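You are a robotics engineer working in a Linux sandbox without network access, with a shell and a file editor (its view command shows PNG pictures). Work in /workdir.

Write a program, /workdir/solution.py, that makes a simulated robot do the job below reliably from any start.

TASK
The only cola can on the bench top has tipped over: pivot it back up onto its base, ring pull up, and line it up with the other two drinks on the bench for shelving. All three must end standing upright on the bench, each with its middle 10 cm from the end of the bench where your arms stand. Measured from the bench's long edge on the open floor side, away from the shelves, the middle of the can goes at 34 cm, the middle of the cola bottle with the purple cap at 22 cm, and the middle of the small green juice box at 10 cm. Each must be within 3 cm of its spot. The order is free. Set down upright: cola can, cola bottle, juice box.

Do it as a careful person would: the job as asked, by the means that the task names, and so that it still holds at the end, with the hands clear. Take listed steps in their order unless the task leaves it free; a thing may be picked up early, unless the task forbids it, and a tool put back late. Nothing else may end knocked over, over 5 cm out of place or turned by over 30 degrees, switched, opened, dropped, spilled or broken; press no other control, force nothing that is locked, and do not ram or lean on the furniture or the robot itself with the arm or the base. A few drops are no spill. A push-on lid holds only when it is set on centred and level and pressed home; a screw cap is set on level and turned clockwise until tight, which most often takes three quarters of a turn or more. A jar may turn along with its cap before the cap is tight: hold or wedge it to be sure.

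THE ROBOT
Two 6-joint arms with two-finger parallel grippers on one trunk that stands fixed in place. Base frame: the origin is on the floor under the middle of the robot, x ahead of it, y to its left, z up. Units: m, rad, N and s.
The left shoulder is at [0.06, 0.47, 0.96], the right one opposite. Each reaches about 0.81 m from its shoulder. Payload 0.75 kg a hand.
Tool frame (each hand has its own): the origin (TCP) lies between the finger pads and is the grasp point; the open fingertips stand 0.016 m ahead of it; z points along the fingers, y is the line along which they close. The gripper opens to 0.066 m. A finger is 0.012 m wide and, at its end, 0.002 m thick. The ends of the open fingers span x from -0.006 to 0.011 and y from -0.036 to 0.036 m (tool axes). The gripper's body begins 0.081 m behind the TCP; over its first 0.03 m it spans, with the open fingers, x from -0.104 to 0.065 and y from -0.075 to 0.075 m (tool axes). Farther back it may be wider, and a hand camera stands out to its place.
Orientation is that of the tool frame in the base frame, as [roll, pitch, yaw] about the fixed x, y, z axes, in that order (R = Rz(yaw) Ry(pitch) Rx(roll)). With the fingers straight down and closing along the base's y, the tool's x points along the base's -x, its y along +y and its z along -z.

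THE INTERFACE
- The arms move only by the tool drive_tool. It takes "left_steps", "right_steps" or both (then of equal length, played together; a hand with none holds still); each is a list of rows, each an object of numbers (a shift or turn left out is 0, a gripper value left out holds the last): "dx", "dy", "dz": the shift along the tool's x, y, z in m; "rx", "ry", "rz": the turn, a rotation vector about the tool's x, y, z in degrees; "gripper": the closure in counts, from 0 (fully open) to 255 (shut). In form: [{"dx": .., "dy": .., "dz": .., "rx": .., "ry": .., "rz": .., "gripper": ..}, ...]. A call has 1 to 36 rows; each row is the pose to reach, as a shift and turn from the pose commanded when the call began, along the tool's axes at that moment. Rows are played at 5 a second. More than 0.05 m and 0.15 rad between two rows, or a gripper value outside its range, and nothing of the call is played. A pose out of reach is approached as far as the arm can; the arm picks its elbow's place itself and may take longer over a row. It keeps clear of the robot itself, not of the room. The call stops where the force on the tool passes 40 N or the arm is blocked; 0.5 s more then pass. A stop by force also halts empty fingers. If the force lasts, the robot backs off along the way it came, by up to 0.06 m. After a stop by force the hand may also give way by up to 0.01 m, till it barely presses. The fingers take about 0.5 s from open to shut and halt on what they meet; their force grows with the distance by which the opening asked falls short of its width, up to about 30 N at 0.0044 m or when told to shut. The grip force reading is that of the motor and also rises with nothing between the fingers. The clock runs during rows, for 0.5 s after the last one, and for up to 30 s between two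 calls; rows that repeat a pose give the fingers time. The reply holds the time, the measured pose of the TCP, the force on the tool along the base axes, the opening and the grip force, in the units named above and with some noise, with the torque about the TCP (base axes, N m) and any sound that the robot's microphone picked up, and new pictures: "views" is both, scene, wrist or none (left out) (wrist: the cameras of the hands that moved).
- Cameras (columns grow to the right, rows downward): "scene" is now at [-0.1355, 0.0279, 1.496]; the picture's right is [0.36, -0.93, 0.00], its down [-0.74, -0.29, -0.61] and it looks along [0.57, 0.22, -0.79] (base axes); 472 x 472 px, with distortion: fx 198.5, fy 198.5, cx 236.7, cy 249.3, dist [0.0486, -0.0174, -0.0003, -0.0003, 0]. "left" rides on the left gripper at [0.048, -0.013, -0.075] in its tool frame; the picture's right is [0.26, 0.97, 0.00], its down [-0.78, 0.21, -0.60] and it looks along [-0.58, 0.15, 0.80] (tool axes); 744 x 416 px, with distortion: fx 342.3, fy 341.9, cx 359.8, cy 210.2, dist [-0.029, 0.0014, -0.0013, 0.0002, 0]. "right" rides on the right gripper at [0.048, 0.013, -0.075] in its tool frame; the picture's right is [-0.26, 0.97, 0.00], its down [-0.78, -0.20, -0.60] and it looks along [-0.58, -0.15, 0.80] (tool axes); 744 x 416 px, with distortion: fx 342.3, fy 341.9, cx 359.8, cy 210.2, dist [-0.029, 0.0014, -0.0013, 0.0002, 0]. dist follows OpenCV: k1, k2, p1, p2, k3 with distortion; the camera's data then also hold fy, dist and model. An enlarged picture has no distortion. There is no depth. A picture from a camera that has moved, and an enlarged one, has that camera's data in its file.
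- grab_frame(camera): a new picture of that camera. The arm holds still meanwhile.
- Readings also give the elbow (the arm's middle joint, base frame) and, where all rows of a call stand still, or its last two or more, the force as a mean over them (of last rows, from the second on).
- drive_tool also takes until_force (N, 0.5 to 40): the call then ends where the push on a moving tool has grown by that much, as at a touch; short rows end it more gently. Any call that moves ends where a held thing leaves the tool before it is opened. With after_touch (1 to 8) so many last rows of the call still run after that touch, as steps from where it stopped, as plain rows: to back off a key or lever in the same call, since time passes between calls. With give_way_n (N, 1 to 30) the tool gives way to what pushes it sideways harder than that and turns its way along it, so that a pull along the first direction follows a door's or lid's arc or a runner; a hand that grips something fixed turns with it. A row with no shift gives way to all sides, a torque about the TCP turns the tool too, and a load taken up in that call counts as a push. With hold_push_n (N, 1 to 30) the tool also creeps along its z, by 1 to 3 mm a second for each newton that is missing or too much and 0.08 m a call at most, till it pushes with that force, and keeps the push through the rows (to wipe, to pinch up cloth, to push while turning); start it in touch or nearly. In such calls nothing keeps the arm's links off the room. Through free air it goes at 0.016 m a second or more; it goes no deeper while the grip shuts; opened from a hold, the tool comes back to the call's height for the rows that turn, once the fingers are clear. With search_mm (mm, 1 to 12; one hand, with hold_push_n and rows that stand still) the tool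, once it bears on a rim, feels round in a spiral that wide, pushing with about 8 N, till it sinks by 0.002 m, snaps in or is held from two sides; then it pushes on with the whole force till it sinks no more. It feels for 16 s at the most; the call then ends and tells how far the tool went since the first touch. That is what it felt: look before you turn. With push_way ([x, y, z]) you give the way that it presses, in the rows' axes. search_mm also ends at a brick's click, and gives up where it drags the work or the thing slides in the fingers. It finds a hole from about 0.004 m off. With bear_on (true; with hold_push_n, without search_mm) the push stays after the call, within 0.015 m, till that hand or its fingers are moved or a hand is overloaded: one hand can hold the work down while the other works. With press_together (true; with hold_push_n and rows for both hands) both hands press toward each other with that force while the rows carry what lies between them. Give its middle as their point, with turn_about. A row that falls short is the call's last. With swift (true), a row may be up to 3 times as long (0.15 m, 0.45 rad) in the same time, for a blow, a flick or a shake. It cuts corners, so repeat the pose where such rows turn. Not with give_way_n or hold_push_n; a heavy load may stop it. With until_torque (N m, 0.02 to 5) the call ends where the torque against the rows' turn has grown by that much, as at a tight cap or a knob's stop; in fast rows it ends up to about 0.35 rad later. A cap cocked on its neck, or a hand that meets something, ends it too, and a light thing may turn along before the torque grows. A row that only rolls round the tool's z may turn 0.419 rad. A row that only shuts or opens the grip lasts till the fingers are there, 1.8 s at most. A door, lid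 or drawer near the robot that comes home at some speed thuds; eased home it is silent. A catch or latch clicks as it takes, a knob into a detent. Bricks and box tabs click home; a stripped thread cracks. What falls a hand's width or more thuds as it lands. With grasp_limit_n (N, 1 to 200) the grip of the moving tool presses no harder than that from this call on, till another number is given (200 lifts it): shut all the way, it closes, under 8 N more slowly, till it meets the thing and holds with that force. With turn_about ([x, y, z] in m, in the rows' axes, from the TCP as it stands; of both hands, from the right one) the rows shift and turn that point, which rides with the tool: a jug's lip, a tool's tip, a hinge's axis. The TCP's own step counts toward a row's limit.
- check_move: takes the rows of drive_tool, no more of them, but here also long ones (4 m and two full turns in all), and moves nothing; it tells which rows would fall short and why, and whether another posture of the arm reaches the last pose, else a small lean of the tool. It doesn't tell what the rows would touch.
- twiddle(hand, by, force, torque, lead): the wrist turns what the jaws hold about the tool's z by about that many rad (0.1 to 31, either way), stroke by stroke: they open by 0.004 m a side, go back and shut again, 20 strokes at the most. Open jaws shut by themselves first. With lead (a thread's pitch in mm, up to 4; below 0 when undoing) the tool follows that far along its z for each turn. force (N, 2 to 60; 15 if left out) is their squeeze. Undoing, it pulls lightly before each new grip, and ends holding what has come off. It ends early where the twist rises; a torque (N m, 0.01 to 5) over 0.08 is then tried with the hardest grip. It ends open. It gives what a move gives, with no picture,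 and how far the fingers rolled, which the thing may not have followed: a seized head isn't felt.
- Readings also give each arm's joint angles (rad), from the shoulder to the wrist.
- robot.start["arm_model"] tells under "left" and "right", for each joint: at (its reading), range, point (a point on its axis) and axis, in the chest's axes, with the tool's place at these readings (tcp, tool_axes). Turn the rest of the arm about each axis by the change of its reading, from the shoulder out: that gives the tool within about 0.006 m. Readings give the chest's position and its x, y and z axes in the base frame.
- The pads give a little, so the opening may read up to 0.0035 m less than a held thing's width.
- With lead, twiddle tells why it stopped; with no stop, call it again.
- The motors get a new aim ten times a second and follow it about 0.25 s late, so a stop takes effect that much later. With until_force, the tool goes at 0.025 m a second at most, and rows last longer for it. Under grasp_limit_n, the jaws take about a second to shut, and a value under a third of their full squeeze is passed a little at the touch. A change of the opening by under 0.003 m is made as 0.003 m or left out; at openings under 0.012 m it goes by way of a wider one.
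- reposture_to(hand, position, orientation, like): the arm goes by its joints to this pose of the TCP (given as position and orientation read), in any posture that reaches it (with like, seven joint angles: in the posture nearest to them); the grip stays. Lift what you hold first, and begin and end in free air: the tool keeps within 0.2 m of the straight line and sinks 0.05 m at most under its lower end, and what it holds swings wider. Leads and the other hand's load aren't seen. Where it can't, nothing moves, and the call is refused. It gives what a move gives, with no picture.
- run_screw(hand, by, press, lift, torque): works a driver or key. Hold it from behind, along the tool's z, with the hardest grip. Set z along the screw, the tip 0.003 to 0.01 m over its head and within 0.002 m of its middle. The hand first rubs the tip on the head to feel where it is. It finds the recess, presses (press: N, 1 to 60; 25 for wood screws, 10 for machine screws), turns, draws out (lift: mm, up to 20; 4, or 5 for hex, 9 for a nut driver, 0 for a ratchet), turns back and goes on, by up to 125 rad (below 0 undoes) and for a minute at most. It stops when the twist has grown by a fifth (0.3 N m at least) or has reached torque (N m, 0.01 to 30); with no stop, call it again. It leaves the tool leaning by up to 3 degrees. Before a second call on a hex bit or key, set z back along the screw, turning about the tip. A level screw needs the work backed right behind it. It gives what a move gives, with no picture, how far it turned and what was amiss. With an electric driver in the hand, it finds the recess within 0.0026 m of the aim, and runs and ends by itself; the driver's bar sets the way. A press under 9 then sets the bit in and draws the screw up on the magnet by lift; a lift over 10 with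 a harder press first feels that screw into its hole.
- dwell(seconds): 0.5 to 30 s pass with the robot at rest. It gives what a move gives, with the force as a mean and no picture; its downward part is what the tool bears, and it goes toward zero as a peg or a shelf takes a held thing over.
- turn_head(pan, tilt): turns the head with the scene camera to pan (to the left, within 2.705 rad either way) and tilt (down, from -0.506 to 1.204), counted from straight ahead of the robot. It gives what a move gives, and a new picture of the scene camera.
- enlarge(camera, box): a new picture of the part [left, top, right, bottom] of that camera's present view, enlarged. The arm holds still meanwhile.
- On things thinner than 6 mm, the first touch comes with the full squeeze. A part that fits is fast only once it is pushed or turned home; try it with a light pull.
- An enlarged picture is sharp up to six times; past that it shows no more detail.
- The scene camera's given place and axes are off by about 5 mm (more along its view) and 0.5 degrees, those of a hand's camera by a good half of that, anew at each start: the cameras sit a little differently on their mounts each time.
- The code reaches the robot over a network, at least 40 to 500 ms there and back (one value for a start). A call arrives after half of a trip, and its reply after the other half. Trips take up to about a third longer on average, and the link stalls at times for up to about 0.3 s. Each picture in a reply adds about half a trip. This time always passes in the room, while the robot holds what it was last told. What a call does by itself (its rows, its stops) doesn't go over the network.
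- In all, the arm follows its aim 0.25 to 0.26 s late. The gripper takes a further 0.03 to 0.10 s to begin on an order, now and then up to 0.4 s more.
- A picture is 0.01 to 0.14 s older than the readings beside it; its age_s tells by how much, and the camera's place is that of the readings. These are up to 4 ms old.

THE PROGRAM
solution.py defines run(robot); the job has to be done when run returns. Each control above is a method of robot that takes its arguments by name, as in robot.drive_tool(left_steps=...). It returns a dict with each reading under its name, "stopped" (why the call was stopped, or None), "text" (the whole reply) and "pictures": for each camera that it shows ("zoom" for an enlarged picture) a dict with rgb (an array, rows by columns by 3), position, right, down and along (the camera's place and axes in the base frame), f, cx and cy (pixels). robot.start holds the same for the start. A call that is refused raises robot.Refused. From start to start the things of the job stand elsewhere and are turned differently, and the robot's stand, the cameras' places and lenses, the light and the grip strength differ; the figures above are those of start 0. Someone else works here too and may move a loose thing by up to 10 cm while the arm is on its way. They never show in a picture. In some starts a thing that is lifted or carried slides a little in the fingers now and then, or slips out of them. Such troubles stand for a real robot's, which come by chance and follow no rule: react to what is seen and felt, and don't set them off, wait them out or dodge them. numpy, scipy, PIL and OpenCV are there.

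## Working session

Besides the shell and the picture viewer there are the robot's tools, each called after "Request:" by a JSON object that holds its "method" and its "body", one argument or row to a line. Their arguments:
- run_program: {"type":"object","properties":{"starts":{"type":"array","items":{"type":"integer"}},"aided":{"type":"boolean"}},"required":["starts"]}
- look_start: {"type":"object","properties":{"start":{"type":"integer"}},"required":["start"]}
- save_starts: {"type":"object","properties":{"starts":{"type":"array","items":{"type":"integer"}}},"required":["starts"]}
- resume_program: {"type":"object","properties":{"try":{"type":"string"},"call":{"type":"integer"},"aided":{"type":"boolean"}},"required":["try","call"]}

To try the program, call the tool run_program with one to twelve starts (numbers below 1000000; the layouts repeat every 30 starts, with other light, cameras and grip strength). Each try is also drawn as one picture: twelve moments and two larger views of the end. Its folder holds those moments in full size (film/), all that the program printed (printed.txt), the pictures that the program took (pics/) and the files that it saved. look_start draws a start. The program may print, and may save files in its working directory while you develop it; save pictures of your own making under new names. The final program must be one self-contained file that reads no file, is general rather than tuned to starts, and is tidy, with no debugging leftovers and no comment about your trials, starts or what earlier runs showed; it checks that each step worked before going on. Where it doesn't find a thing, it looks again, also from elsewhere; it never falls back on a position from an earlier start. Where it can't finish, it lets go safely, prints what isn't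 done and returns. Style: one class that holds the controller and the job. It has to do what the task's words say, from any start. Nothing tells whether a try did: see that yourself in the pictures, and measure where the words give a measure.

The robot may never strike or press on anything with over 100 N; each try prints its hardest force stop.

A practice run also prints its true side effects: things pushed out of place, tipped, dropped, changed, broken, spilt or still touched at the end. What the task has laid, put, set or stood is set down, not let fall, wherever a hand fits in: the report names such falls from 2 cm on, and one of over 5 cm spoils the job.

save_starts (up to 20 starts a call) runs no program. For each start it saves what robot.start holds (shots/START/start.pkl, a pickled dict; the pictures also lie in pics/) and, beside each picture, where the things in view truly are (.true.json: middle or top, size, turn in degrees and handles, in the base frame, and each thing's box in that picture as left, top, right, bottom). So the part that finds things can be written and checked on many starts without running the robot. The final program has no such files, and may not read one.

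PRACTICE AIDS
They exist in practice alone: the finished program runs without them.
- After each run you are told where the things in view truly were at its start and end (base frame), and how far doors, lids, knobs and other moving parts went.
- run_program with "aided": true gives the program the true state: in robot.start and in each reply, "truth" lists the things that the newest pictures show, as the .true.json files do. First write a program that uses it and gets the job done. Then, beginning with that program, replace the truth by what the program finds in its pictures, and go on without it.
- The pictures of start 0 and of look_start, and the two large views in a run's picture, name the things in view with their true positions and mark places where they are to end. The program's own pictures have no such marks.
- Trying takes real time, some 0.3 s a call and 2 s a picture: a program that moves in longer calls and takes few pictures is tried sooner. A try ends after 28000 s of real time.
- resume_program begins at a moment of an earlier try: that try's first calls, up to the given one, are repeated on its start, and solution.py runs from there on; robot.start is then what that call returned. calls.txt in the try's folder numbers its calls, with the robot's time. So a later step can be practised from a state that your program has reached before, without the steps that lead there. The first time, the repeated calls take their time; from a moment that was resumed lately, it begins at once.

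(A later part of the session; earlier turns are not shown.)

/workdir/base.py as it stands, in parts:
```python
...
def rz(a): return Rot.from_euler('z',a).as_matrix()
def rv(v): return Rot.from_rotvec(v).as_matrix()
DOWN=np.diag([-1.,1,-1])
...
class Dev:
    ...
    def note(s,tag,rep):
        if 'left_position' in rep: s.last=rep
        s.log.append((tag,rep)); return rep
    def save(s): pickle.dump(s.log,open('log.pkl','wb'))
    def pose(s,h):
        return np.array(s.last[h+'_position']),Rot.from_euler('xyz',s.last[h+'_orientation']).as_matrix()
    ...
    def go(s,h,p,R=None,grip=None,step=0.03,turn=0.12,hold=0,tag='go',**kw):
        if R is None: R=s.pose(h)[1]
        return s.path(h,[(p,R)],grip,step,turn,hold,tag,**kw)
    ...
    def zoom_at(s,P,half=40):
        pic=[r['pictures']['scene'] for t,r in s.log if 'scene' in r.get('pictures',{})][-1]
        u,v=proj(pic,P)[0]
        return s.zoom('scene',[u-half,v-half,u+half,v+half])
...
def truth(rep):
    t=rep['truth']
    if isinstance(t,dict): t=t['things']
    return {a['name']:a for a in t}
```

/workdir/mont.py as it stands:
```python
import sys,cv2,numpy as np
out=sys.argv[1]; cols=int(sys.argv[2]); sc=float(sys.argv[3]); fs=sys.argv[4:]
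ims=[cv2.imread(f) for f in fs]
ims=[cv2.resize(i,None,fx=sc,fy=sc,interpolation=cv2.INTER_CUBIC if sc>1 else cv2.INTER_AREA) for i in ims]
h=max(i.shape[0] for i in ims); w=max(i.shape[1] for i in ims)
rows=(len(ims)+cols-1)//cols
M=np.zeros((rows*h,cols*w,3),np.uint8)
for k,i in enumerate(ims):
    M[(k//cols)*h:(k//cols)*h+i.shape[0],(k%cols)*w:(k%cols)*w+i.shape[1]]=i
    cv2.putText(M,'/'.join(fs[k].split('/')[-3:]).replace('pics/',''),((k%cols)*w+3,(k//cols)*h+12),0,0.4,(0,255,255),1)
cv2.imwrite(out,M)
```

Request:
{"method": "run_program", "body": {
  "starts": [0],
  "aided": true
}}

```text
start 0: the program ran to its end; ended at 36 s after 35 calls; force stops 0; side effects: none; picture: runs/005_start0/film.png
truly, at the start (base frame, m): cola can middle [0.403, 0.364, 0.833], turned 45.0 degrees; restocking bench top [1.17, 0.245, 0.8], turned 90.0 degrees; cola bottle middle [0.607, 0.072, 0.913], turned -23.0 degrees; juice box middle [0.426, -0.087, 0.859], turned 35.0 degrees; lid middle [0.426, -0.087, 0.916], turned 35.0 degrees; bottle cap middle [0.607, 0.072, 1.021], turned -23.0 degrees
truly, at the end (base frame, m): cola can middle [0.453, 0.317, 0.858], turned 50.0 degrees; restocking bench top [1.17, 0.245, 0.8], turned 90.0 degrees; cola bottle middle [0.607, 0.072, 0.913], turned -23.0 degrees; juice box middle [0.426, -0.087, 0.859], turned 35.0 degrees; ring pull middle [0.453, 0.317, 0.914], turned to -0.0 degrees (shut 0.0, open 100.0); lid middle [0.426, -0.087, 0.916], turned 35.0 degrees; bottle cap middle [0.607, 0.072, 1.021], turned -23.0 degrees; left bench drawer middle [0.632, 0.042, 0.681], slid to 0.0 (shut 0.0, open 0.38)
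truly, parts that move: ring pull turns from 0 (shut) to 100 (open) degrees: -0 at the start, -0 to -0 on the way, -0 at the end; left bench drawer slides from 0 (shut) to 380 (open) mm: 0 at the start, 0 to 0 on the way, 0 at the end
5 t 18.7 [0.3675, 0.4029, 0.8414] F [-12.3, 1.8, 1.4] open 0.0559 13.6 None
{'name': 'cola can', 'centre': [0.405, 0.365, 0.833], 'size': [0.066, 0.066, 0.115], 'yaw': 45.0, 'tilt': 90, 'foot_top_z': [0.795, 0.871]}
18 grip left 0 t 20.7 [0.3672, 0.4034, 0.8413] F [1.8, 1.3, 0.3] open 0.0657 0.0 None
19 go left t 21.4 at [0.3673 0.4034 0.8413] err [ 2.1302 -1.2586  0.3   ] [-0.1 -0.1 -0.2] F [-6.3, 1.6, 0.5] open 0.0657 0.1 None
20 grip left 255 t 22.8 [0.3672, 0.4034, 0.8413] F [-5.7, 0.1, 1.6] open 0.0556 18.4 None
{'name': 'cola can', 'centre': [0.405, 0.364, 0.833], 'size': [0.066, 0.066, 0.115], 'yaw': 45.0, 'tilt': 90, 'foot_top_z': [0.795, 0.87]}
21 go left t 24.4 at [0.3708 0.3988 0.8573] err [ -5.0898   4.0898 -11.3456] [0.4 1.8 0.5] F [-2.5, 2.1, -11.2] open 0.0556 17.8 None
{'name': 'cola can', 'centre': [0.408, 0.361, 0.84], 'size': [0.066, 0.066, 0.115], 'yaw': 47.0, 'tilt': 81, 'foot_top_z': [0.792, 0.887]}
23 go left t 26.2 at [0.3894 0.3803 0.8921] err [ 0.112  -1.012   0.2212] [0.  0.1 0.1] F [-2.4, 1.2, -12.0] open 0.0559 18.3 None
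{'name': 'cola can', 'centre': [0.421, 0.346, 0.853], 'size': [0.066, 0.066, 0.115], 'yaw': 49.0, 'tilt': 57, 'foot_top_z': [0.79, 0.916]}
25 go left t 27.9 at [0.4076 0.3636 0.9185] err [ 1.1183 -0.5183  9.0837] [-0.2 -1.7  0. ] F [-13.7, 4.9, -4.9] open 0.0556 18.1 None
{'name': 'cola can', 'centre': [0.429, 0.34, 0.862], 'size': [0.066, 0.066, 0.115], 'yaw': 51.0, 'tilt': 33, 'foot_top_z': [0.793, 0.931]}
27 go left t 29.7 at [0.4285 0.3451 0.9249] err [2.2008 0.7992 4.8372] [-0.1 -0.7  0.1] F [-11.4, 5.7, 0.9] open 0.0556 18.2 None
{'name': 'cola can', 'centre': [0.441, 0.33, 0.863], 'size': [0.066, 0.066, 0.115], 'yaw': 52.0, 'tilt': 19, 'foot_top_z': [0.796, 0.93]}
29 go left t 31.4 at [0.4488 0.3237 0.9243] err [1.4102 0.4898 1.2071] [-0.1 -0.2 -0.3] F [-13.1, 6.1, 0.1] open 0.0556 17.5 None
{'name': 'cola can', 'centre': [0.451, 0.318, 0.859], 'size': [0.066, 0.066, 0.115], 'yaw': 52.0, 'tilt': 4, 'foot_top_z': [0.799, 0.919]}
31 go left t 33.1 at [0.4682 0.3034 0.9259] err [-0.1163  1.1163  7.6   ] [-0.1 -0.8  0.4] F [-14.6, 7.3, 8.5] open 0.0559 18.2 None
{'name': 'cola can', 'centre': [0.462, 0.308, 0.861], 'size': [0.066, 0.066, 0.115], 'yaw': 52.0, 'tilt': 10, 'foot_top_z': [0.799, 0.924]}
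33 grip left 0 t 35.1 [0.4683, 0.3032, 0.926] F [1.5, -0.7, 0.5] open 0.0657 0.1 None
35 go left t 36.2 at [0.4675 0.3016 0.9638] err [ -0.8  -1.6 -22.2] [ 0.7  2.3 -0.2] F [-8.8, 4.2, -6.9] open 0.0657 0.0 None
```

```bash
cd /workdir; head -24 runs/005_start0/printed.txt | cut -c1-170;  python3 mont.py v/a.png 5 0.75 runs/005_start0/pics/*zoom*.png; python3 mont.py v/b.png 3 0.7 $(ls runs/005_start0/pics/*left*.png | tail -n +2 | sed -n '1p;4p;6p;7p;9p;11p')
```

```text
1 go left t 2.4 at [0.3435 0.4246 0.936 ] err [ 0.9576 -2.6861  3.    ] [-0.3 -0.1  0.1] F [7.7, -2.1, 5.2] open 0.0659 0.1 None
2 go left t 3.8 at [0.3458 0.4276 0.8434] err [3.2576 0.3139 2.4   ] [-0.4 -0.6 -0. ] F [3.3, -1.3, 5.1] open 0.0659 0.2 None
3 go left t 4.5 at [0.3413 0.4286 0.8398] err [-1.2424  1.3139 -1.2   ] [ 0.1 -0.2 -0. ] F [4.1, 1.0, 5.9] open 0.0659 0.1 None
4 go left t 6.3 at [0.3547 0.4094 0.8377] err [-6.2271  0.4987 -3.3   ] [0.1 0.6 0.1] F [-13.3, 4.2, -0.4] open 0.0659 0.2 None
5 go left t 7.3 at [0.3601 0.4087 0.8409] err [-0.8271 -0.2013 -0.1   ] [0.2 0.3 0.1] F [-12.7, 3.6, 0.6] open 0.0659 0.0 None
6 grip left 255 t 8.9 [0.3614, 0.4081, 0.8414] F [-11.9, 2.7, 1.0] open 0.054 15.3 None
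{'name': 'cola can', 'centre': [0.403, 0.365, 0.833], 'size': [0.066, 0.066, 0.115], 'yaw': 45.0, 'tilt': 90, 'foot_top_z': [0.795, 0.87]}
8 grip left 0 t 10.9 [0.3613, 0.408, 0.8414] F [-6.2, -0.2, -0.3] open 0.0659 0.0 None
9 go left t 11.6 at [0.3624 0.4072 0.84  ] err [-1.3556  1.1271 -1.    ] [ 0.2  0.2 -0. ] F [-11.8, 3.7, 2.5] open 0.0659 0.0 None
10 go left t 12.4 at [0.3632 0.406  0.8404] err [-0.5556 -0.0729 -0.6   ] [0.  0.1 0.1] F [-11.1, 3.0, 1.1] open 0.0659 0.1 None
11 grip left 255 t 13.8 [0.364, 0.4055, 0.8407] F [-12.1, 2.2, -0.1] open 0.0556 13.8 None
{'name': 'cola can', 'centre': [0.403, 0.365, 0.833], 'size': [0.066, 0.066, 0.115], 'yaw': 44.0, 'tilt': 90, 'foot_top_z': [0.795, 0.87]}
13 grip left 0 t 15.4 [0.364, 0.4055, 0.8407] F [-5.7, 0.5, -0.9] open 0.0657 0.1 None
14 go left t 16.1 at [0.3672 0.4033 0.8412] err [0.616  0.0556 0.2   ] [-0.1 -0.2 -0.1] F [-12.3, 3.8, 1.0] open 0.0657 0.0 None
15 go left t 16.9 at [0.368  0.4028 0.8414] err [ 1.416  -0.4444  0.4   ] [-0.1 -0.2 -0.1] F [-7.6, 2.2, 1.0] open 0.0657 0.0 None
16 grip left 255 t 18.7 [0.3675, 0.4029, 0.8414] F [-12.3, 1.8, 1.4] open 0.0559 13.6 None
{'name': 'cola can', 'centre': [0.405, 0.365, 0.833], 'size': [0.066, 0.066, 0.115], 'yaw': 45.0, 'tilt': 90, 'foot_top_z': [0.795, 0.871]}
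18 grip left 0 t 20.7 [0.3672, 0.4034, 0.8413] F [1.8, 1.3, 0.3] open 0.0657 0.0 None
19 go left t 21.4 at [0.3673 0.4034 0.8413] err [ 2.1302 -1.2586  0.3   ] [-0.1 -0.1 -0.2] F [-6.3, 1.6, 0.5] open 0.0657 0.1 None
20 grip left 255 t 22.8 [0.3672, 0.4034, 0.8413] F [-5.7, 0.1, 1.6] open 0.0556 18.4 None
{'name': 'cola can', 'centre': [0.405, 0.364, 0.833], 'size': [0.066, 0.066, 0.115], 'yaw': 45.0, 'tilt': 90, 'foot_top_z': [0.795, 0.87]}
21 go left t 24.4 at [0.3708 0.3988 0.8573] err [ -5.0898   4.0898 -11.3456] [0.4 1.8 0.5] F [-2.5, 2.1, -11.2] open 0.0556 17.8 None
{'name': 'cola can', 'centre': [0.408, 0.361, 0.84], 'size': [0.066, 0.066, 0.115], 'yaw': 47.0, 'tilt': 81, 'foot_top_z': [0.792, 0.887]}
23 go left t 26.2 at [0.3894 0.3803 0.8921] err [ 0.112  -1.012   0.2212] [0.  0.1 0.1] F [-2.4, 1.2, -12.0] open 0.0559 18.3 None
```

View /workdir/v/a.png

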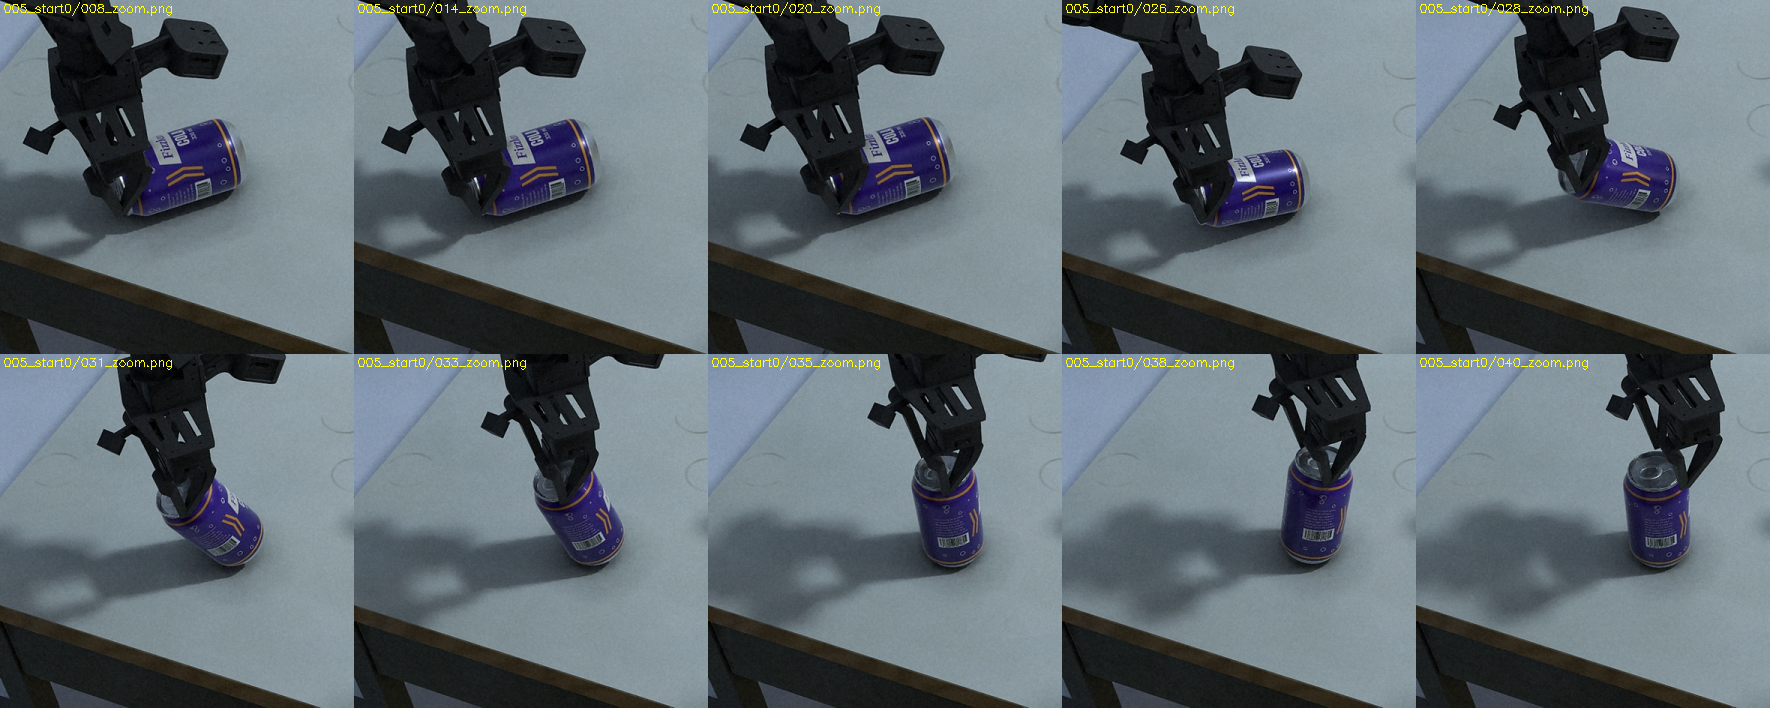

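View /workdir/v/b.png

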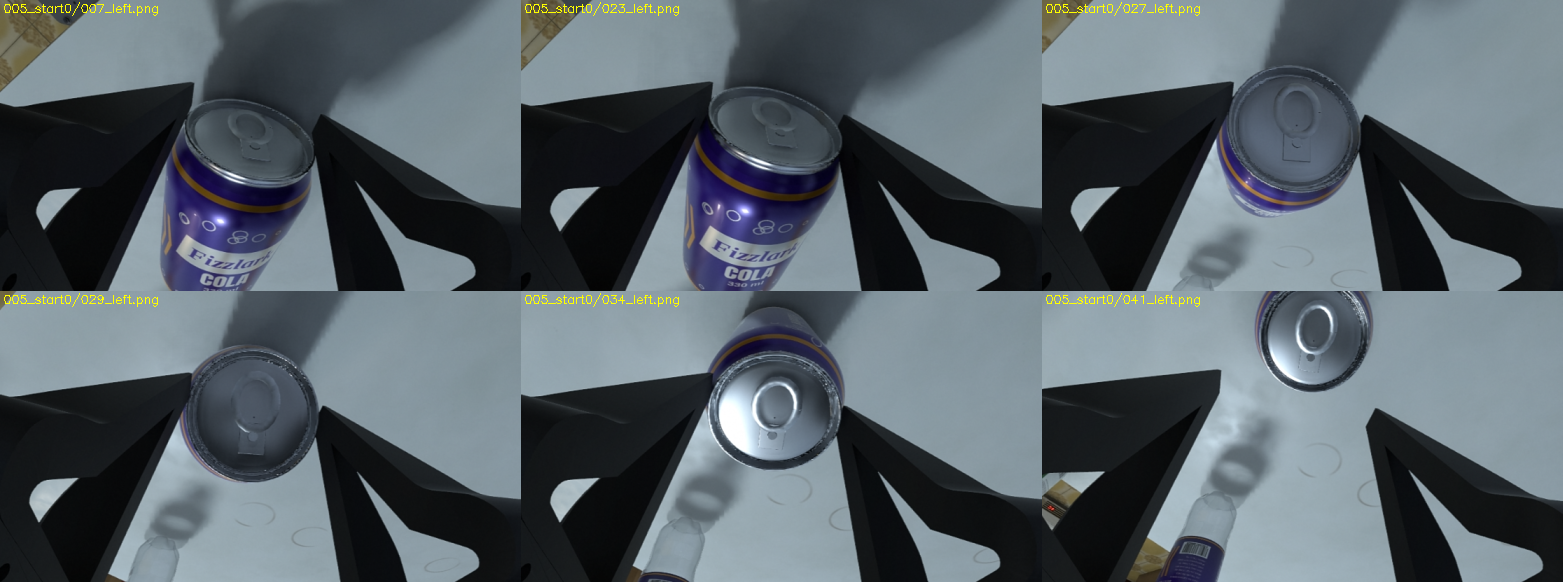

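```bash
cd /workdir; cat > kin.py <<'E'
def fk(m,q):
    R=np.eye(3);t=np.zeros(3);ax=[];pt=[]
    for i in (0,1,3,4,5,6):
        a=np.array(m['axis'][i]);a/=np.linalg.norm(a);p=np.array(m['point'][i])
        ax.append(R@a);pt.append(R@p+t)
        Q=rv(a*(q[len(ax)-1]-m['at'][i])); t=t+R@(p-Q@p); R=R@Q
    p=R@np.array(m['tcp'])+t
    J=np.array([np.r_[np.cross(a,p-b),a] for a,b in zip(ax,pt)]).T
    return p+[0,0,0.96],R@Rot.from_matrix(np.array(m['tool_axes']).T).as_matrix(),J
def ik(m,p,R,q):
    q=np.array(q,float)
    for _ in range(30):
        a,A,J=fk(m,q); e=np.r_[p-a,Rot.from_matrix(R@A.T).as_rotvec()]
        if np.abs(e).max()<1e-6:break
        q+=np.clip(np.linalg.solve(J.T@J+1e-6*np.eye(6),J.T@e),-.3,.3)
    return q
def jq(rep,h): return np.delete(np.array(rep[h+'_joint angles']),2)
E
cat > e3.py <<'E'
def run(robot):
    d=Dev(robot); out=[]
    try:
        h='left'; m=robot.start['arm_model'][h]
        pc,_=d.pose(h); Rc=DOWN.copy()
        def mv(p,R,step=0.02,hold=0):
            nonlocal pc,Rc
            p=np.array(p,float);w=Rot.from_matrix(Rc.T@R).as_rotvec()
            n=max(1,int(np.ceil(max(np.linalg.norm(p-pc)/step,np.linalg.norm(w)/0.1))))
            rows=[dict(zip(('dx','dy','dz','rx','ry','rz'),map(float,[*(Rc.T@(p-pc)*k/n),*np.degrees(w*k/n)]))) for k in range(1,n+1)]
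            r=d.note('mv',robot.drive_tool(left_steps=rows+[rows[-1]]*hold)); pc,Rc=p,R
            out.append((pc,Rc,r))
        out.append((pc,Rc,robot.start))
        mv(pc,Rc)
        b=np.array([0.40,0.33,1.0]); mv(b,DOWN)
        for k in range(3): out.append((pc,Rc,robot.dwell(seconds=1.5)))
        for ax in (2,0,1):
            e=np.eye(3)[ax]
            for s in (0.05,0,):
                mv(b+e*s,DOWN); out.append((pc,Rc,robot.dwell(seconds=1)));out.append((pc,Rc,robot.dwell(seconds=3)))
        for k in list(range(1,9))+list(range(7,-2,-1)): mv(b+[0,0,0.004*k],DOWN)
        for w in ([0,0,.3],[.2,0,0],[0,.2,0]):
            mv(b,rv(w)@DOWN); mv(b,DOWN)
    finally: pickle.dump((m,[(a,b,{k:v for k,v in r.items() if k!='pictures'}) for a,b,r in out]),open('id.pkl','wb'))
E
cat base.py kin.py e3.py > solution.py
cat > an3.py <<'E'
import sys
from base import *
exec(open('kin.py').read())
np.set_printoptions(precision=1,suppress=True,linewidth=220,floatmode='fixed')
m,out=pickle.load(open(sys.argv[1]+'/id.pkl','rb'))
qp=None
for pc,Rc,r in out:
    q=jq(r,'left'); p=np.array(r['left_position']);R=Rot.from_euler('xyz',r['left_orientation']).as_matrix()
    q=ik(m,p,R,q); qc=ik(m,pc,Rc,q); J=fk(m,q)[2]
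    tau=J.T@np.r_[r['left_contact_force'],r['left_ft_torque']]
    if qp is None: qp=q
    f=lambda a:' '.join('%5.0f'%x for x in a)
    print('%5.1f'%r['time_s'],'e',f((p-pc)*1e3),'|dq',f((q-qp)*1e3),'|qc-q',f((qc-q)*1e3),'|tau',f(-tau*100)); qp=q
E
```

```text
(no output)
```

Request:
{"method": "run_program", "body": {
  "starts": [0,7],
  "aided": true
}}

```text
start 0: the program ran to its end; ended at 67 s after 46 calls; force stops 0; side effects: none; picture: runs/006_start0/film.png
truly, at the start (base frame, m): cola can middle [0.403, 0.364, 0.833], turned 45.0 degrees; restocking bench top [1.17, 0.245, 0.8], turned 90.0 degrees; cola bottle middle [0.607, 0.072, 0.913], turned -23.0 degrees; juice box middle [0.426, -0.087, 0.859], turned 35.0 degrees; lid middle [0.426, -0.087, 0.916], turned 35.0 degrees; bottle cap middle [0.607, 0.072, 1.021], turned -23.0 degrees
truly, at the end (base frame, m): cola can middle [0.403, 0.364, 0.833], turned 45.0 degrees; restocking bench top [1.17, 0.245, 0.8], turned 90.0 degrees; cola bottle middle [0.607, 0.072, 0.913], turned -23.0 degrees; juice box middle [0.426, -0.087, 0.859], turned 35.0 degrees; lid middle [0.426, -0.087, 0.916], turned 35.0 degrees; bottle cap middle [0.607, 0.072, 1.021], turned -23.0 degrees

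start 7: the program ran to its end; ended at 69 s after 46 calls; force stops 0; side effects: none; picture: runs/006_start7/film.png
truly, at the start (base frame, m): cola can middle [0.453, 0.364, 0.833], turned 45.0 degrees; restocking bench top [1.22, 0.245, 0.8], turned 90.0 degrees; cola bottle middle [0.671, 0.068, 0.913], turned -68.0 degrees; juice box middle [0.605, -0.046, 0.859], turned -53.0 degrees; lid middle [0.605, -0.046, 0.916], turned -53.0 degrees; bottle cap middle [0.671, 0.068, 1.021], turned -68.0 degrees
truly, at the end (base frame, m): cola can middle [0.453, 0.364, 0.833], turned 45.0 degrees; restocking bench top [1.22, 0.245, 0.8], turned 90.0 degrees; cola bottle middle [0.671, 0.068, 0.913], turned -68.0 degrees; juice box middle [0.605, -0.046, 0.859], turned -53.0 degrees; lid middle [0.605, -0.046, 0.916], turned -53.0 degrees; bottle cap middle [0.671, 0.068, 1.021], turned -68.0 degrees
```

```bash
cd /workdir; python3 an3.py runs/006_start0; python3 an3.py runs/006_start7 | sed -n '3p;7p;10p;13p;16p;19p;22p;42,47p'
```

```text
  0.0 e     0     0     0 |dq     0     0     0     0     0     0 |qc-q    -1    -9    11     3   -16    -0 |tau    46   -17   -11    23    -2     0
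  0.8 e     0    -0     0 |dq     0     1    -1     0     0     0 |qc-q    -2   -10    12     3   -16    -1 |tau    12    -5    29     9     3    -4
  2.8 e    -2     0     6 |dq  -289     6   272     1  -294  -288 |qc-q    -2    12     6     1   -16    -2 |tau   -46   183   231   -20    26     2
  4.8 e    -2     1     6 |dq    -1     0     1     0    -1    -1 |qc-q    -1    12     5     1   -15    -0 |tau   -37   222   228   -11    -1    -1
  6.9 e    -2     1     6 |dq     0     0     0     0     0     0 |qc-q    -1    12     5     1   -15    -0 |tau   -50   214   252   -22    24     0
  9.0 e    -2     1     6 |dq     0     0     0     0     0     0 |qc-q    -1    12     5     1   -15    -0 |tau   -22   216   255   -14    21    -7
 10.1 e    -3     1    -7 |dq    -0     1  -125     0   151     1 |qc-q    -0    -7   -16     1    -3    -1 |tau   -49  -224  -399   -18  -120    -3
 11.7 e    -3     1    -6 |dq     1     0    -3     0     3     0 |qc-q    -1    -7   -13     1    -6    -2 |tau   -34  -245  -429   -15  -126    -2
 15.3 e    -3     1    -6 |dq     0     0     0     0     0     0 |qc-q    -1    -7   -13     1    -6    -2 |tau    -5  -232  -400    -2  -113    -2
 16.5 e    -3     1     6 |dq    -1     0   127     0  -150    -1 |qc-q     0    11     6     1   -19    -0 |tau   -23   215   273   -14    42    -5
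 18.0 e    -3     1     5 |dq     0    -0     3     0    -2     0 |qc-q     0    12     3     1   -17    -0 |tau   -32   174   269   -12    56     0
 21.6 e    -3     1     5 |dq     0     0     0     0     0     0 |qc-q     0    12     3     1   -17    -0 |tau    -7   209   295     2    52     1
 22.8 e    -5     1     0 |dq   -44   154  -184     0    38   -44 |qc-q    -2    10   -14     0    -6    -3 |tau    -7  -169  -553     1  -286    -2
 24.4 e    -3     1    -0 |dq    -1     6    -8    -0     2    -1 |qc-q    -1     4    -6     0    -7    -2 |tau   -32  -191  -594   -13  -306    -4
 27.9 e    -3     1    -0 |dq     0     0     0     0     0     0 |qc-q    -1     4    -6     0    -7    -2 |tau   -43  -162  -565   -19  -302    -6
 29.1 e     3     0    -5 |dq    43  -119   176    -1   -38    42 |qc-q     2   -29    19     2   -19     3 |tau    31    63   497    27   278     5
 30.7 e     2     1    -5 |dq     0    -3     4     0    -1     0 |qc-q     2   -26    15     2   -18     2 |tau    40    11   503    27   309    -0
 34.2 e     2     1    -5 |dq     0     0    -0    -0     0     0 |qc-q     2   -26    15     2   -18     2 |tau    -3    30   507    10   301     6
 35.4 e    -0    -1    -4 |dq  -127   -59    69     2   -14  -126 |qc-q    -3   -19     9     0   -15    -4 |tau   -21    26   499   -12   292    -5
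 37.0 e    -0    -1    -4 |dq    -1     1    -1    -0     2    -1 |qc-q    -2   -20    10     1   -17    -3 |tau   -37    57   513   -17   284    -4
 40.5 e    -0    -1    -4 |dq     0    -0     0     0    -0     0 |qc-q    -2   -20    10     1   -17    -3 |tau   -41    11   477   -14   286     4
 41.7 e    -4     2     1 |dq   129    22   -46     0     5   129 |qc-q     1    10    -7     1   -10     0 |tau    -2  -126  -519    10  -256     7
 43.3 e    -4     2     1 |dq     1     1    -1     0     0     1 |qc-q    -1     9    -6     1   -10    -1 |tau    30  -108  -426    23  -215     5
 46.9 e    -4     2     1 |dq     0     0     0     0     0     0 |qc-q    -1     9    -6     1   -10    -1 |tau    50   -82  -436    38  -233     4
 47.7 e    -3     2     1 |dq    -0     1   -15    -1    16     0 |qc-q    -0     5    -2     2   -14    -1 |tau   -12  -168  -512     1  -227     2
 48.4 e    -3     1     0 |dq    -0    -1   -10     1    12    -0 |qc-q    -0     4    -3     1   -13    -1 |tau     0  -170  -472    12  -200     7
 49.2 e    -3     1    -0 |dq     2    -0   -10     0    10     2 |qc-q    -2     2    -4     1   -10    -3 |tau    53  -129  -481    39  -227     2
 50.0 e    -3     1    -1 |dq    -0    -1   -11     0    13    -0 |qc-q    -2     1    -4     1   -10    -2 |tau    32  -193  -495    27  -203     3
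 50.8 e    -3     1    -2 |dq     1     0   -11    -0    13     0 |qc-q    -2    -1    -4     1   -10    -3 |tau     3  -194  -455    11  -175     2
 51.5 e    -3     1    -3 |dq    -1     1   -11     1    12    -1 |qc-q    -2    -3    -5    -0    -9    -2 |tau    10  -223  -487    16  -182     2
 52.3 e    -2     0    -3 |dq     0     1   -12    -1    10     0 |qc-q    -2    -5    -4     1    -6    -2 |tau    -8  -194  -471     2  -189    -0
 53.1 e    -2     0    -3 |dq     0    -0   -13     1    16     0 |qc-q    -2    -6    -2    -0    -9    -2 |tau   -52  -185  -479   -26  -197    -1
 53.9 e    -2    -0     1 |dq     0    -1    -0    -1    -1     1 |qc-q    -3    -4     9     1   -20    -3 |tau   -34   -38  -207   -10  -157     3
 54.7 e     0    -1     5 |dq    -1    -0     2     0   -13    -1 |qc-q    -2    -3    20     0   -20    -2 |tau   -15   158   294    -4    86     1
 55.5 e     1    -1     5 |dq    -0     1    10    -0   -12    -0 |qc-q    -2    -3    21     1   -21    -2 |tau     7   151   227     8    41    -3
 56.2 e    -0    -1     5 |dq     1    -1    16     0   -15     1 |qc-q    -2     0    16     1   -19    -3 |tau   -60   170   278   -34    65    -5
 57.0 e     0     0     6 |dq    -3     0    10     0   -13    -4 |qc-q     0     2    17     1   -19     1 |tau   -53   196   255   -23    35     0
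 57.8 e     0     0     6 |dq     0    -0    13    -1   -15     1 |qc-q    -0     4    15     1   -18    -0 |tau    -6   209   246     1    22    -2
 58.6 e     0     0     6 |dq     0     2    12    -0   -15     0 |qc-q    -0     4    13     1   -16    -0 |tau   -10   201   244    -2    25     2
 59.4 e     1     0     5 |dq    -0     4     9    -0   -13    -0 |qc-q    -0     2    15     1   -15     0 |tau    -1   196   249     4    30     2
 60.1 e     1    -0     6 |dq     0     2     8    -0   -10     0 |qc-q    -0     3    17     1   -18    -0 |tau    -9   204   233     2    15     2
 61.3 e    -1     1     1 |dq     0     2     0     0     9   293 |qc-q    -0    -2     6     1   -14     7 |tau   -12   -85  -323    -2  -143     5
 62.5 e    -2     1     1 |dq    -1    -1     1     2     0  -290 |qc-q     0    -1     5    -1   -15    -3 |tau   -28   -92  -339   -23  -151    -4
 63.7 e    -2     2     0 |dq    90    50   -47  -172    88   112 |qc-q     6     6    -7    -6    -5     6 |tau    62  -145  -543   -35  -263     3
 65.0 e     0    -1    -5 |dq   -86   -25    37   168   -83  -112 |qc-q    -4   -26    15     4   -20    -3 |tau   -58    47   513   -18   296     1
 66.1 e    -3     1     1 |dq   -37    88  -123    67   195   -45 |qc-q    -5     8    -9     6    -3    -1 |tau   -80  -118  -544    -5  -281    -4
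 67.3 e     2     0    -4 |dq    27   -87   119   -58  -193    36 |qc-q     5   -27    19    -5   -22     6 |tau    26    62   527     1   303    -2
  2.8 e    -1    -1     6 |dq  -128   106   259     1  -374  -128 |qc-q    -3     3    18    -2   -24    -3 |tau   -53   217   230   -29     9    -5
 10.3 e    -3    -0    -9 |dq     1     1  -117    -1   149    -1 |qc-q    -3   -17   -11    -1    -8    -1 |tau   -40  -221  -247   -20   -18    -5
 17.0 e    -1    -1     4 |dq    -1    -0   128     1  -157    -0 |qc-q    -2     2    11    -1   -18    -1 |tau   -12   187   246    -3    41    -2
 23.4 e    -5    -1    -1 |dq   -44   149  -184     1    42   -43 |qc-q    -5     5   -10    -3    -7    -5 |tau   -28  -146  -540    -9  -293    -3
 29.9 e     2     2    -7 |dq    32  -120   182     1   -43    32 |qc-q     9   -29    12    -1   -14     8 |tau    33    22   466    25   282     4
 36.3 e     0    -2    -5 |dq  -119   -55    59     0    -9  -120 |qc-q    -4   -25    12    -2   -16    -2 |tau   -17    35   484    -6   292    -5
 42.7 e    -3     3     0 |dq   123    21   -45     0     4   123 |qc-q     7     6    -6    -2    -9     8 |tau    28  -109  -490    24  -244     3
 63.0 e    -0     1    -0 |dq     1     4     0     1    -1   293 |qc-q     2    -1     0    -3    -3    11 |tau    12    37    -3    12   -10     1
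 64.3 e    -1     1    -0 |dq     0     0    -0    -1     3  -285 |qc-q     2    -1     1    -2    -6    -3 |tau   -21    10   -33   -10    -9    -3
 65.5 e    -3     2     0 |dq    92    46   -48  -169    92   114 |qc-q     5     9   -11   -11     0     4 |tau    87   -99  -496   -17  -254    -1
 66.7 e     0    -1    -7 |dq   -84   -22    41   160   -86  -110 |qc-q    -6   -26     7     6   -12    -7 |tau   -28   -26   432    -6   285    -4
 67.9 e    -3     1     1 |dq   -40    89  -131    72   205   -46 |qc-q    -3     7    -8     3    -5    -3 |tau   -26  -110  -499    16  -255    -5
 69.1 e     1     0    -7 |dq    30   -89   129   -60  -202    36 |qc-q     4   -26     9    -6   -15     3 |tau    32    37   489     8   295     6
```

```bash
cd /workdir; cat > an3.py <<'E'
import sys
from base import *
exec(open('kin.py').read())
m,out=pickle.load(open(sys.argv[1]+'/id.pkl','rb'))
qp=None
p0=out[0][0]; R0=Rot.from_euler('xyz',out[0][2]['left_orientation']).as_matrix(); C=R0@DOWN.T
for k,(pc,Rc,r) in enumerate(out):
    pc=p0+C@(pc-p0);Rc=C@Rc
    q=jq(r,'left'); p=np.array(r['left_position']);R=Rot.from_euler('xyz',r['left_orientation']).as_matrix()
    q=ik(m,p,R,q); qc=ik(m,pc,Rc,q); J=fk(m,q)[2]
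    tau=J[:3].T@np.r_[r['left_contact_force']]
    if qp is None: qp=q
    f=lambda a:' '.join('%4.0f'%x for x in a)
    if k in (0,2,6,9,12,15,18,21,25,28,31,32,33,34,36,40,41,43,44,45,46): print('%5.1f'%r['time_s'],'e',f((p-pc)*1e3),'|dq',f((q-qp)*1e3),'|qc-q',f((qc-q)*1e3),'|F',f(r['left_contact_force']))
    qp=q
E
python3 an3.py runs/006_start0; python3 an3.py runs/006_start7 | head -8
```

```text
  0.0 e    0    0    0 |dq    0    0    0    0    0    0 |qc-q    0    0    0    0    0    0 |F    1    1   -0
  2.8 e   -2   -1    6 |dq -289    6  272    1 -294 -288 |qc-q   -0   17   -1   -5   -2    1 |F    2   -2    6
 10.1 e   -3    1   -8 |dq   -0    1 -125    0  151    1 |qc-q    2    0  -26   -5   13    1 |F   -8    2   -9
 16.5 e   -2    0    5 |dq   -1    0  127    0 -150   -1 |qc-q    2   16   -1   -6   -5    2 |F    3   -2    7
 22.8 e   -4    0    0 |dq  -44  154 -184    0   38  -44 |qc-q   -0   15  -21   -7    8   -0 |F  -15    5   -7
 29.1 e    3   -1   -6 |dq   43 -119  176   -1  -38   42 |qc-q    4  -25   13   -5   -4    5 |F   15   -5    4
 35.4 e    1   -2   -5 |dq -127  -59   69    2  -14 -126 |qc-q   -1  -15    1   -8    0   -0 |F   16   -5    4
 41.7 e   -3    1    1 |dq  129   22  -46    0    5  129 |qc-q    3   14  -14   -6    5    3 |F  -14    6   -6
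 48.4 e   -3    1    0 |dq   -0   -1  -10    1   12   -0 |qc-q    2    9  -10   -5    2    1 |F  -11    5   -7
 50.8 e   -2   -0   -2 |dq    1    0  -11   -0   13    0 |qc-q    0    4  -12   -6    5   -0 |F  -10    4   -8
 53.1 e   -2   -1   -3 |dq    0   -0  -13    1   16    0 |qc-q    0   -0  -11   -6    6   -0 |F  -12    3   -8
 53.9 e   -1   -1    1 |dq    0   -1   -0   -1   -1    1 |qc-q   -0    1    1   -6   -5   -1 |F   -6    2   -1
 54.7 e    1   -1    4 |dq   -1   -0    2    0  -13   -1 |qc-q    1    3   11   -6   -5   -0 |F    6   -3    6
 55.5 e    1   -2    5 |dq   -0    1   10   -0  -12   -0 |qc-q    1    3   13   -6   -6    0 |F    4   -1    6
 57.0 e    1   -1    5 |dq   -3    0   10    0  -13   -4 |qc-q    2    7   10   -6   -4    3 |F    3   -3    7
 60.1 e    1   -1    6 |dq    0    2    8   -0  -10    0 |qc-q    2    7   10   -5   -3    2 |F    2   -1    7
 61.3 e   -0   -0    1 |dq    0    2    0    0    9  293 |qc-q    2    2   -1   -5    0    9 |F   -8    3   -4
 63.7 e   -2    1   -0 |dq   90   50  -47 -172   88  112 |qc-q    7   10  -13  -11   10    5 |F  -14    8   -7
 65.0 e    1   -2   -6 |dq  -86  -25   37  168  -83 -112 |qc-q   -2  -22    8   -3   -5   -1 |F   15   -8    4
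 66.1 e   -2   -0    0 |dq  -37   88 -123   67  195  -45 |qc-q   -3   13  -15   -1   11    3 |F  -17    4   -6
 67.3 e    3   -1   -5 |dq   27  -87  119  -58 -193   36 |qc-q    7  -23   12  -12   -7    8 |F   16   -6    4
  0.0 e    0    0    0 |dq    0    0    0    0    0    0 |qc-q    0    0    0    0    0    0 |F    0    0   -0
  2.8 e    1   -2    7 |dq -128  106  259    1 -374 -128 |qc-q   -3    7   15   -3  -12   -2 |F    1   -2    7
 10.3 e   -2   -1   -9 |dq    1    1 -117   -1  149   -1 |qc-q   -3  -12  -16   -2    5   -1 |F   -3   -0   -8
 17.0 e    0   -1    4 |dq   -1   -0  128    1 -157   -0 |qc-q   -2    5    8   -2   -6   -1 |F    3   -2    6
 23.4 e   -3   -2    0 |dq  -44  149 -184    1   42  -43 |qc-q   -5    9  -12   -4    3   -4 |F  -16    5   -6
 29.9 e    4    1   -7 |dq   32 -120  182    1  -43   32 |qc-q    9  -26    9   -2   -2    9 |F   15   -5    3
 36.3 e    2   -3   -5 |dq -119  -55   59    0   -9 -120 |qc-q   -3  -22    9   -4   -4   -0 |F   15   -5    3
 42.7 e   -1    3    1 |dq  123   21  -45    0    4  123 |qc-q    7   10   -9   -3    3    9 |F  -13    6   -6
```

```bash
cd /workdir; cat > e4.py <<'E'
def hand(az,pitch): return rz(az)@rv([0,-pitch,0])@DOWN
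def run(robot):
    d=Dev(robot)
    try:
        T=truth(robot.start)
        d.go('right',d.pose('right')[0]*[1,1,0]+[0,0,1.1],DOWN)
        d.go('right',[0.33,-0.25,1.12],hand(0.6,0.3))
        d.go('left',[0.33,0.38,1.12],hand(-0.3,0.3))
        r=d.note('head',robot.turn_head(pan=0.22,tilt=0.85)); T.update(truth(r))
        d.zoom_at([0.5,0.2,0.85],115)
        d.zoom_at(T['cola can']['centre'],30)
        d.zoom_at(T['cola bottle']['centre'],40)
        d.zoom_at(T['juice box']['centre'],25)
        for h,n,pitch,sh in (('left','bottle cap',1.25,0.47),('right','lid',0.9,-0.47)):
            c=np.array(T[n]['centre']); az=np.arctan2(c[1]-sh,c[0]-0.06); R=hand(az,pitch); f=np.array([np.cos(az),np.sin(az),0])
            home=d.pose(h)
            d.go(h,c*[1,1,0]-f*0.12+[0,0,1.12],R,views='wrist')
            for back,up in ((0.08,0.02),(0.04,0.01),(0.008,0.004)):
                d.go(h,c-f*back+[0,0,up],R,step=0.015)
                d.go(h,c-f*back+[0,0,up],R,views='wrist',tag='look')
            d.zoom_at(c,35)
            d.go(h,c*[1,1,0]-f*0.12+[0,0,1.12],R)
            d.go(h,*home)
    finally: d.save()
E
cat base.py e4.py > solution.py
```

```text
(no output)
```

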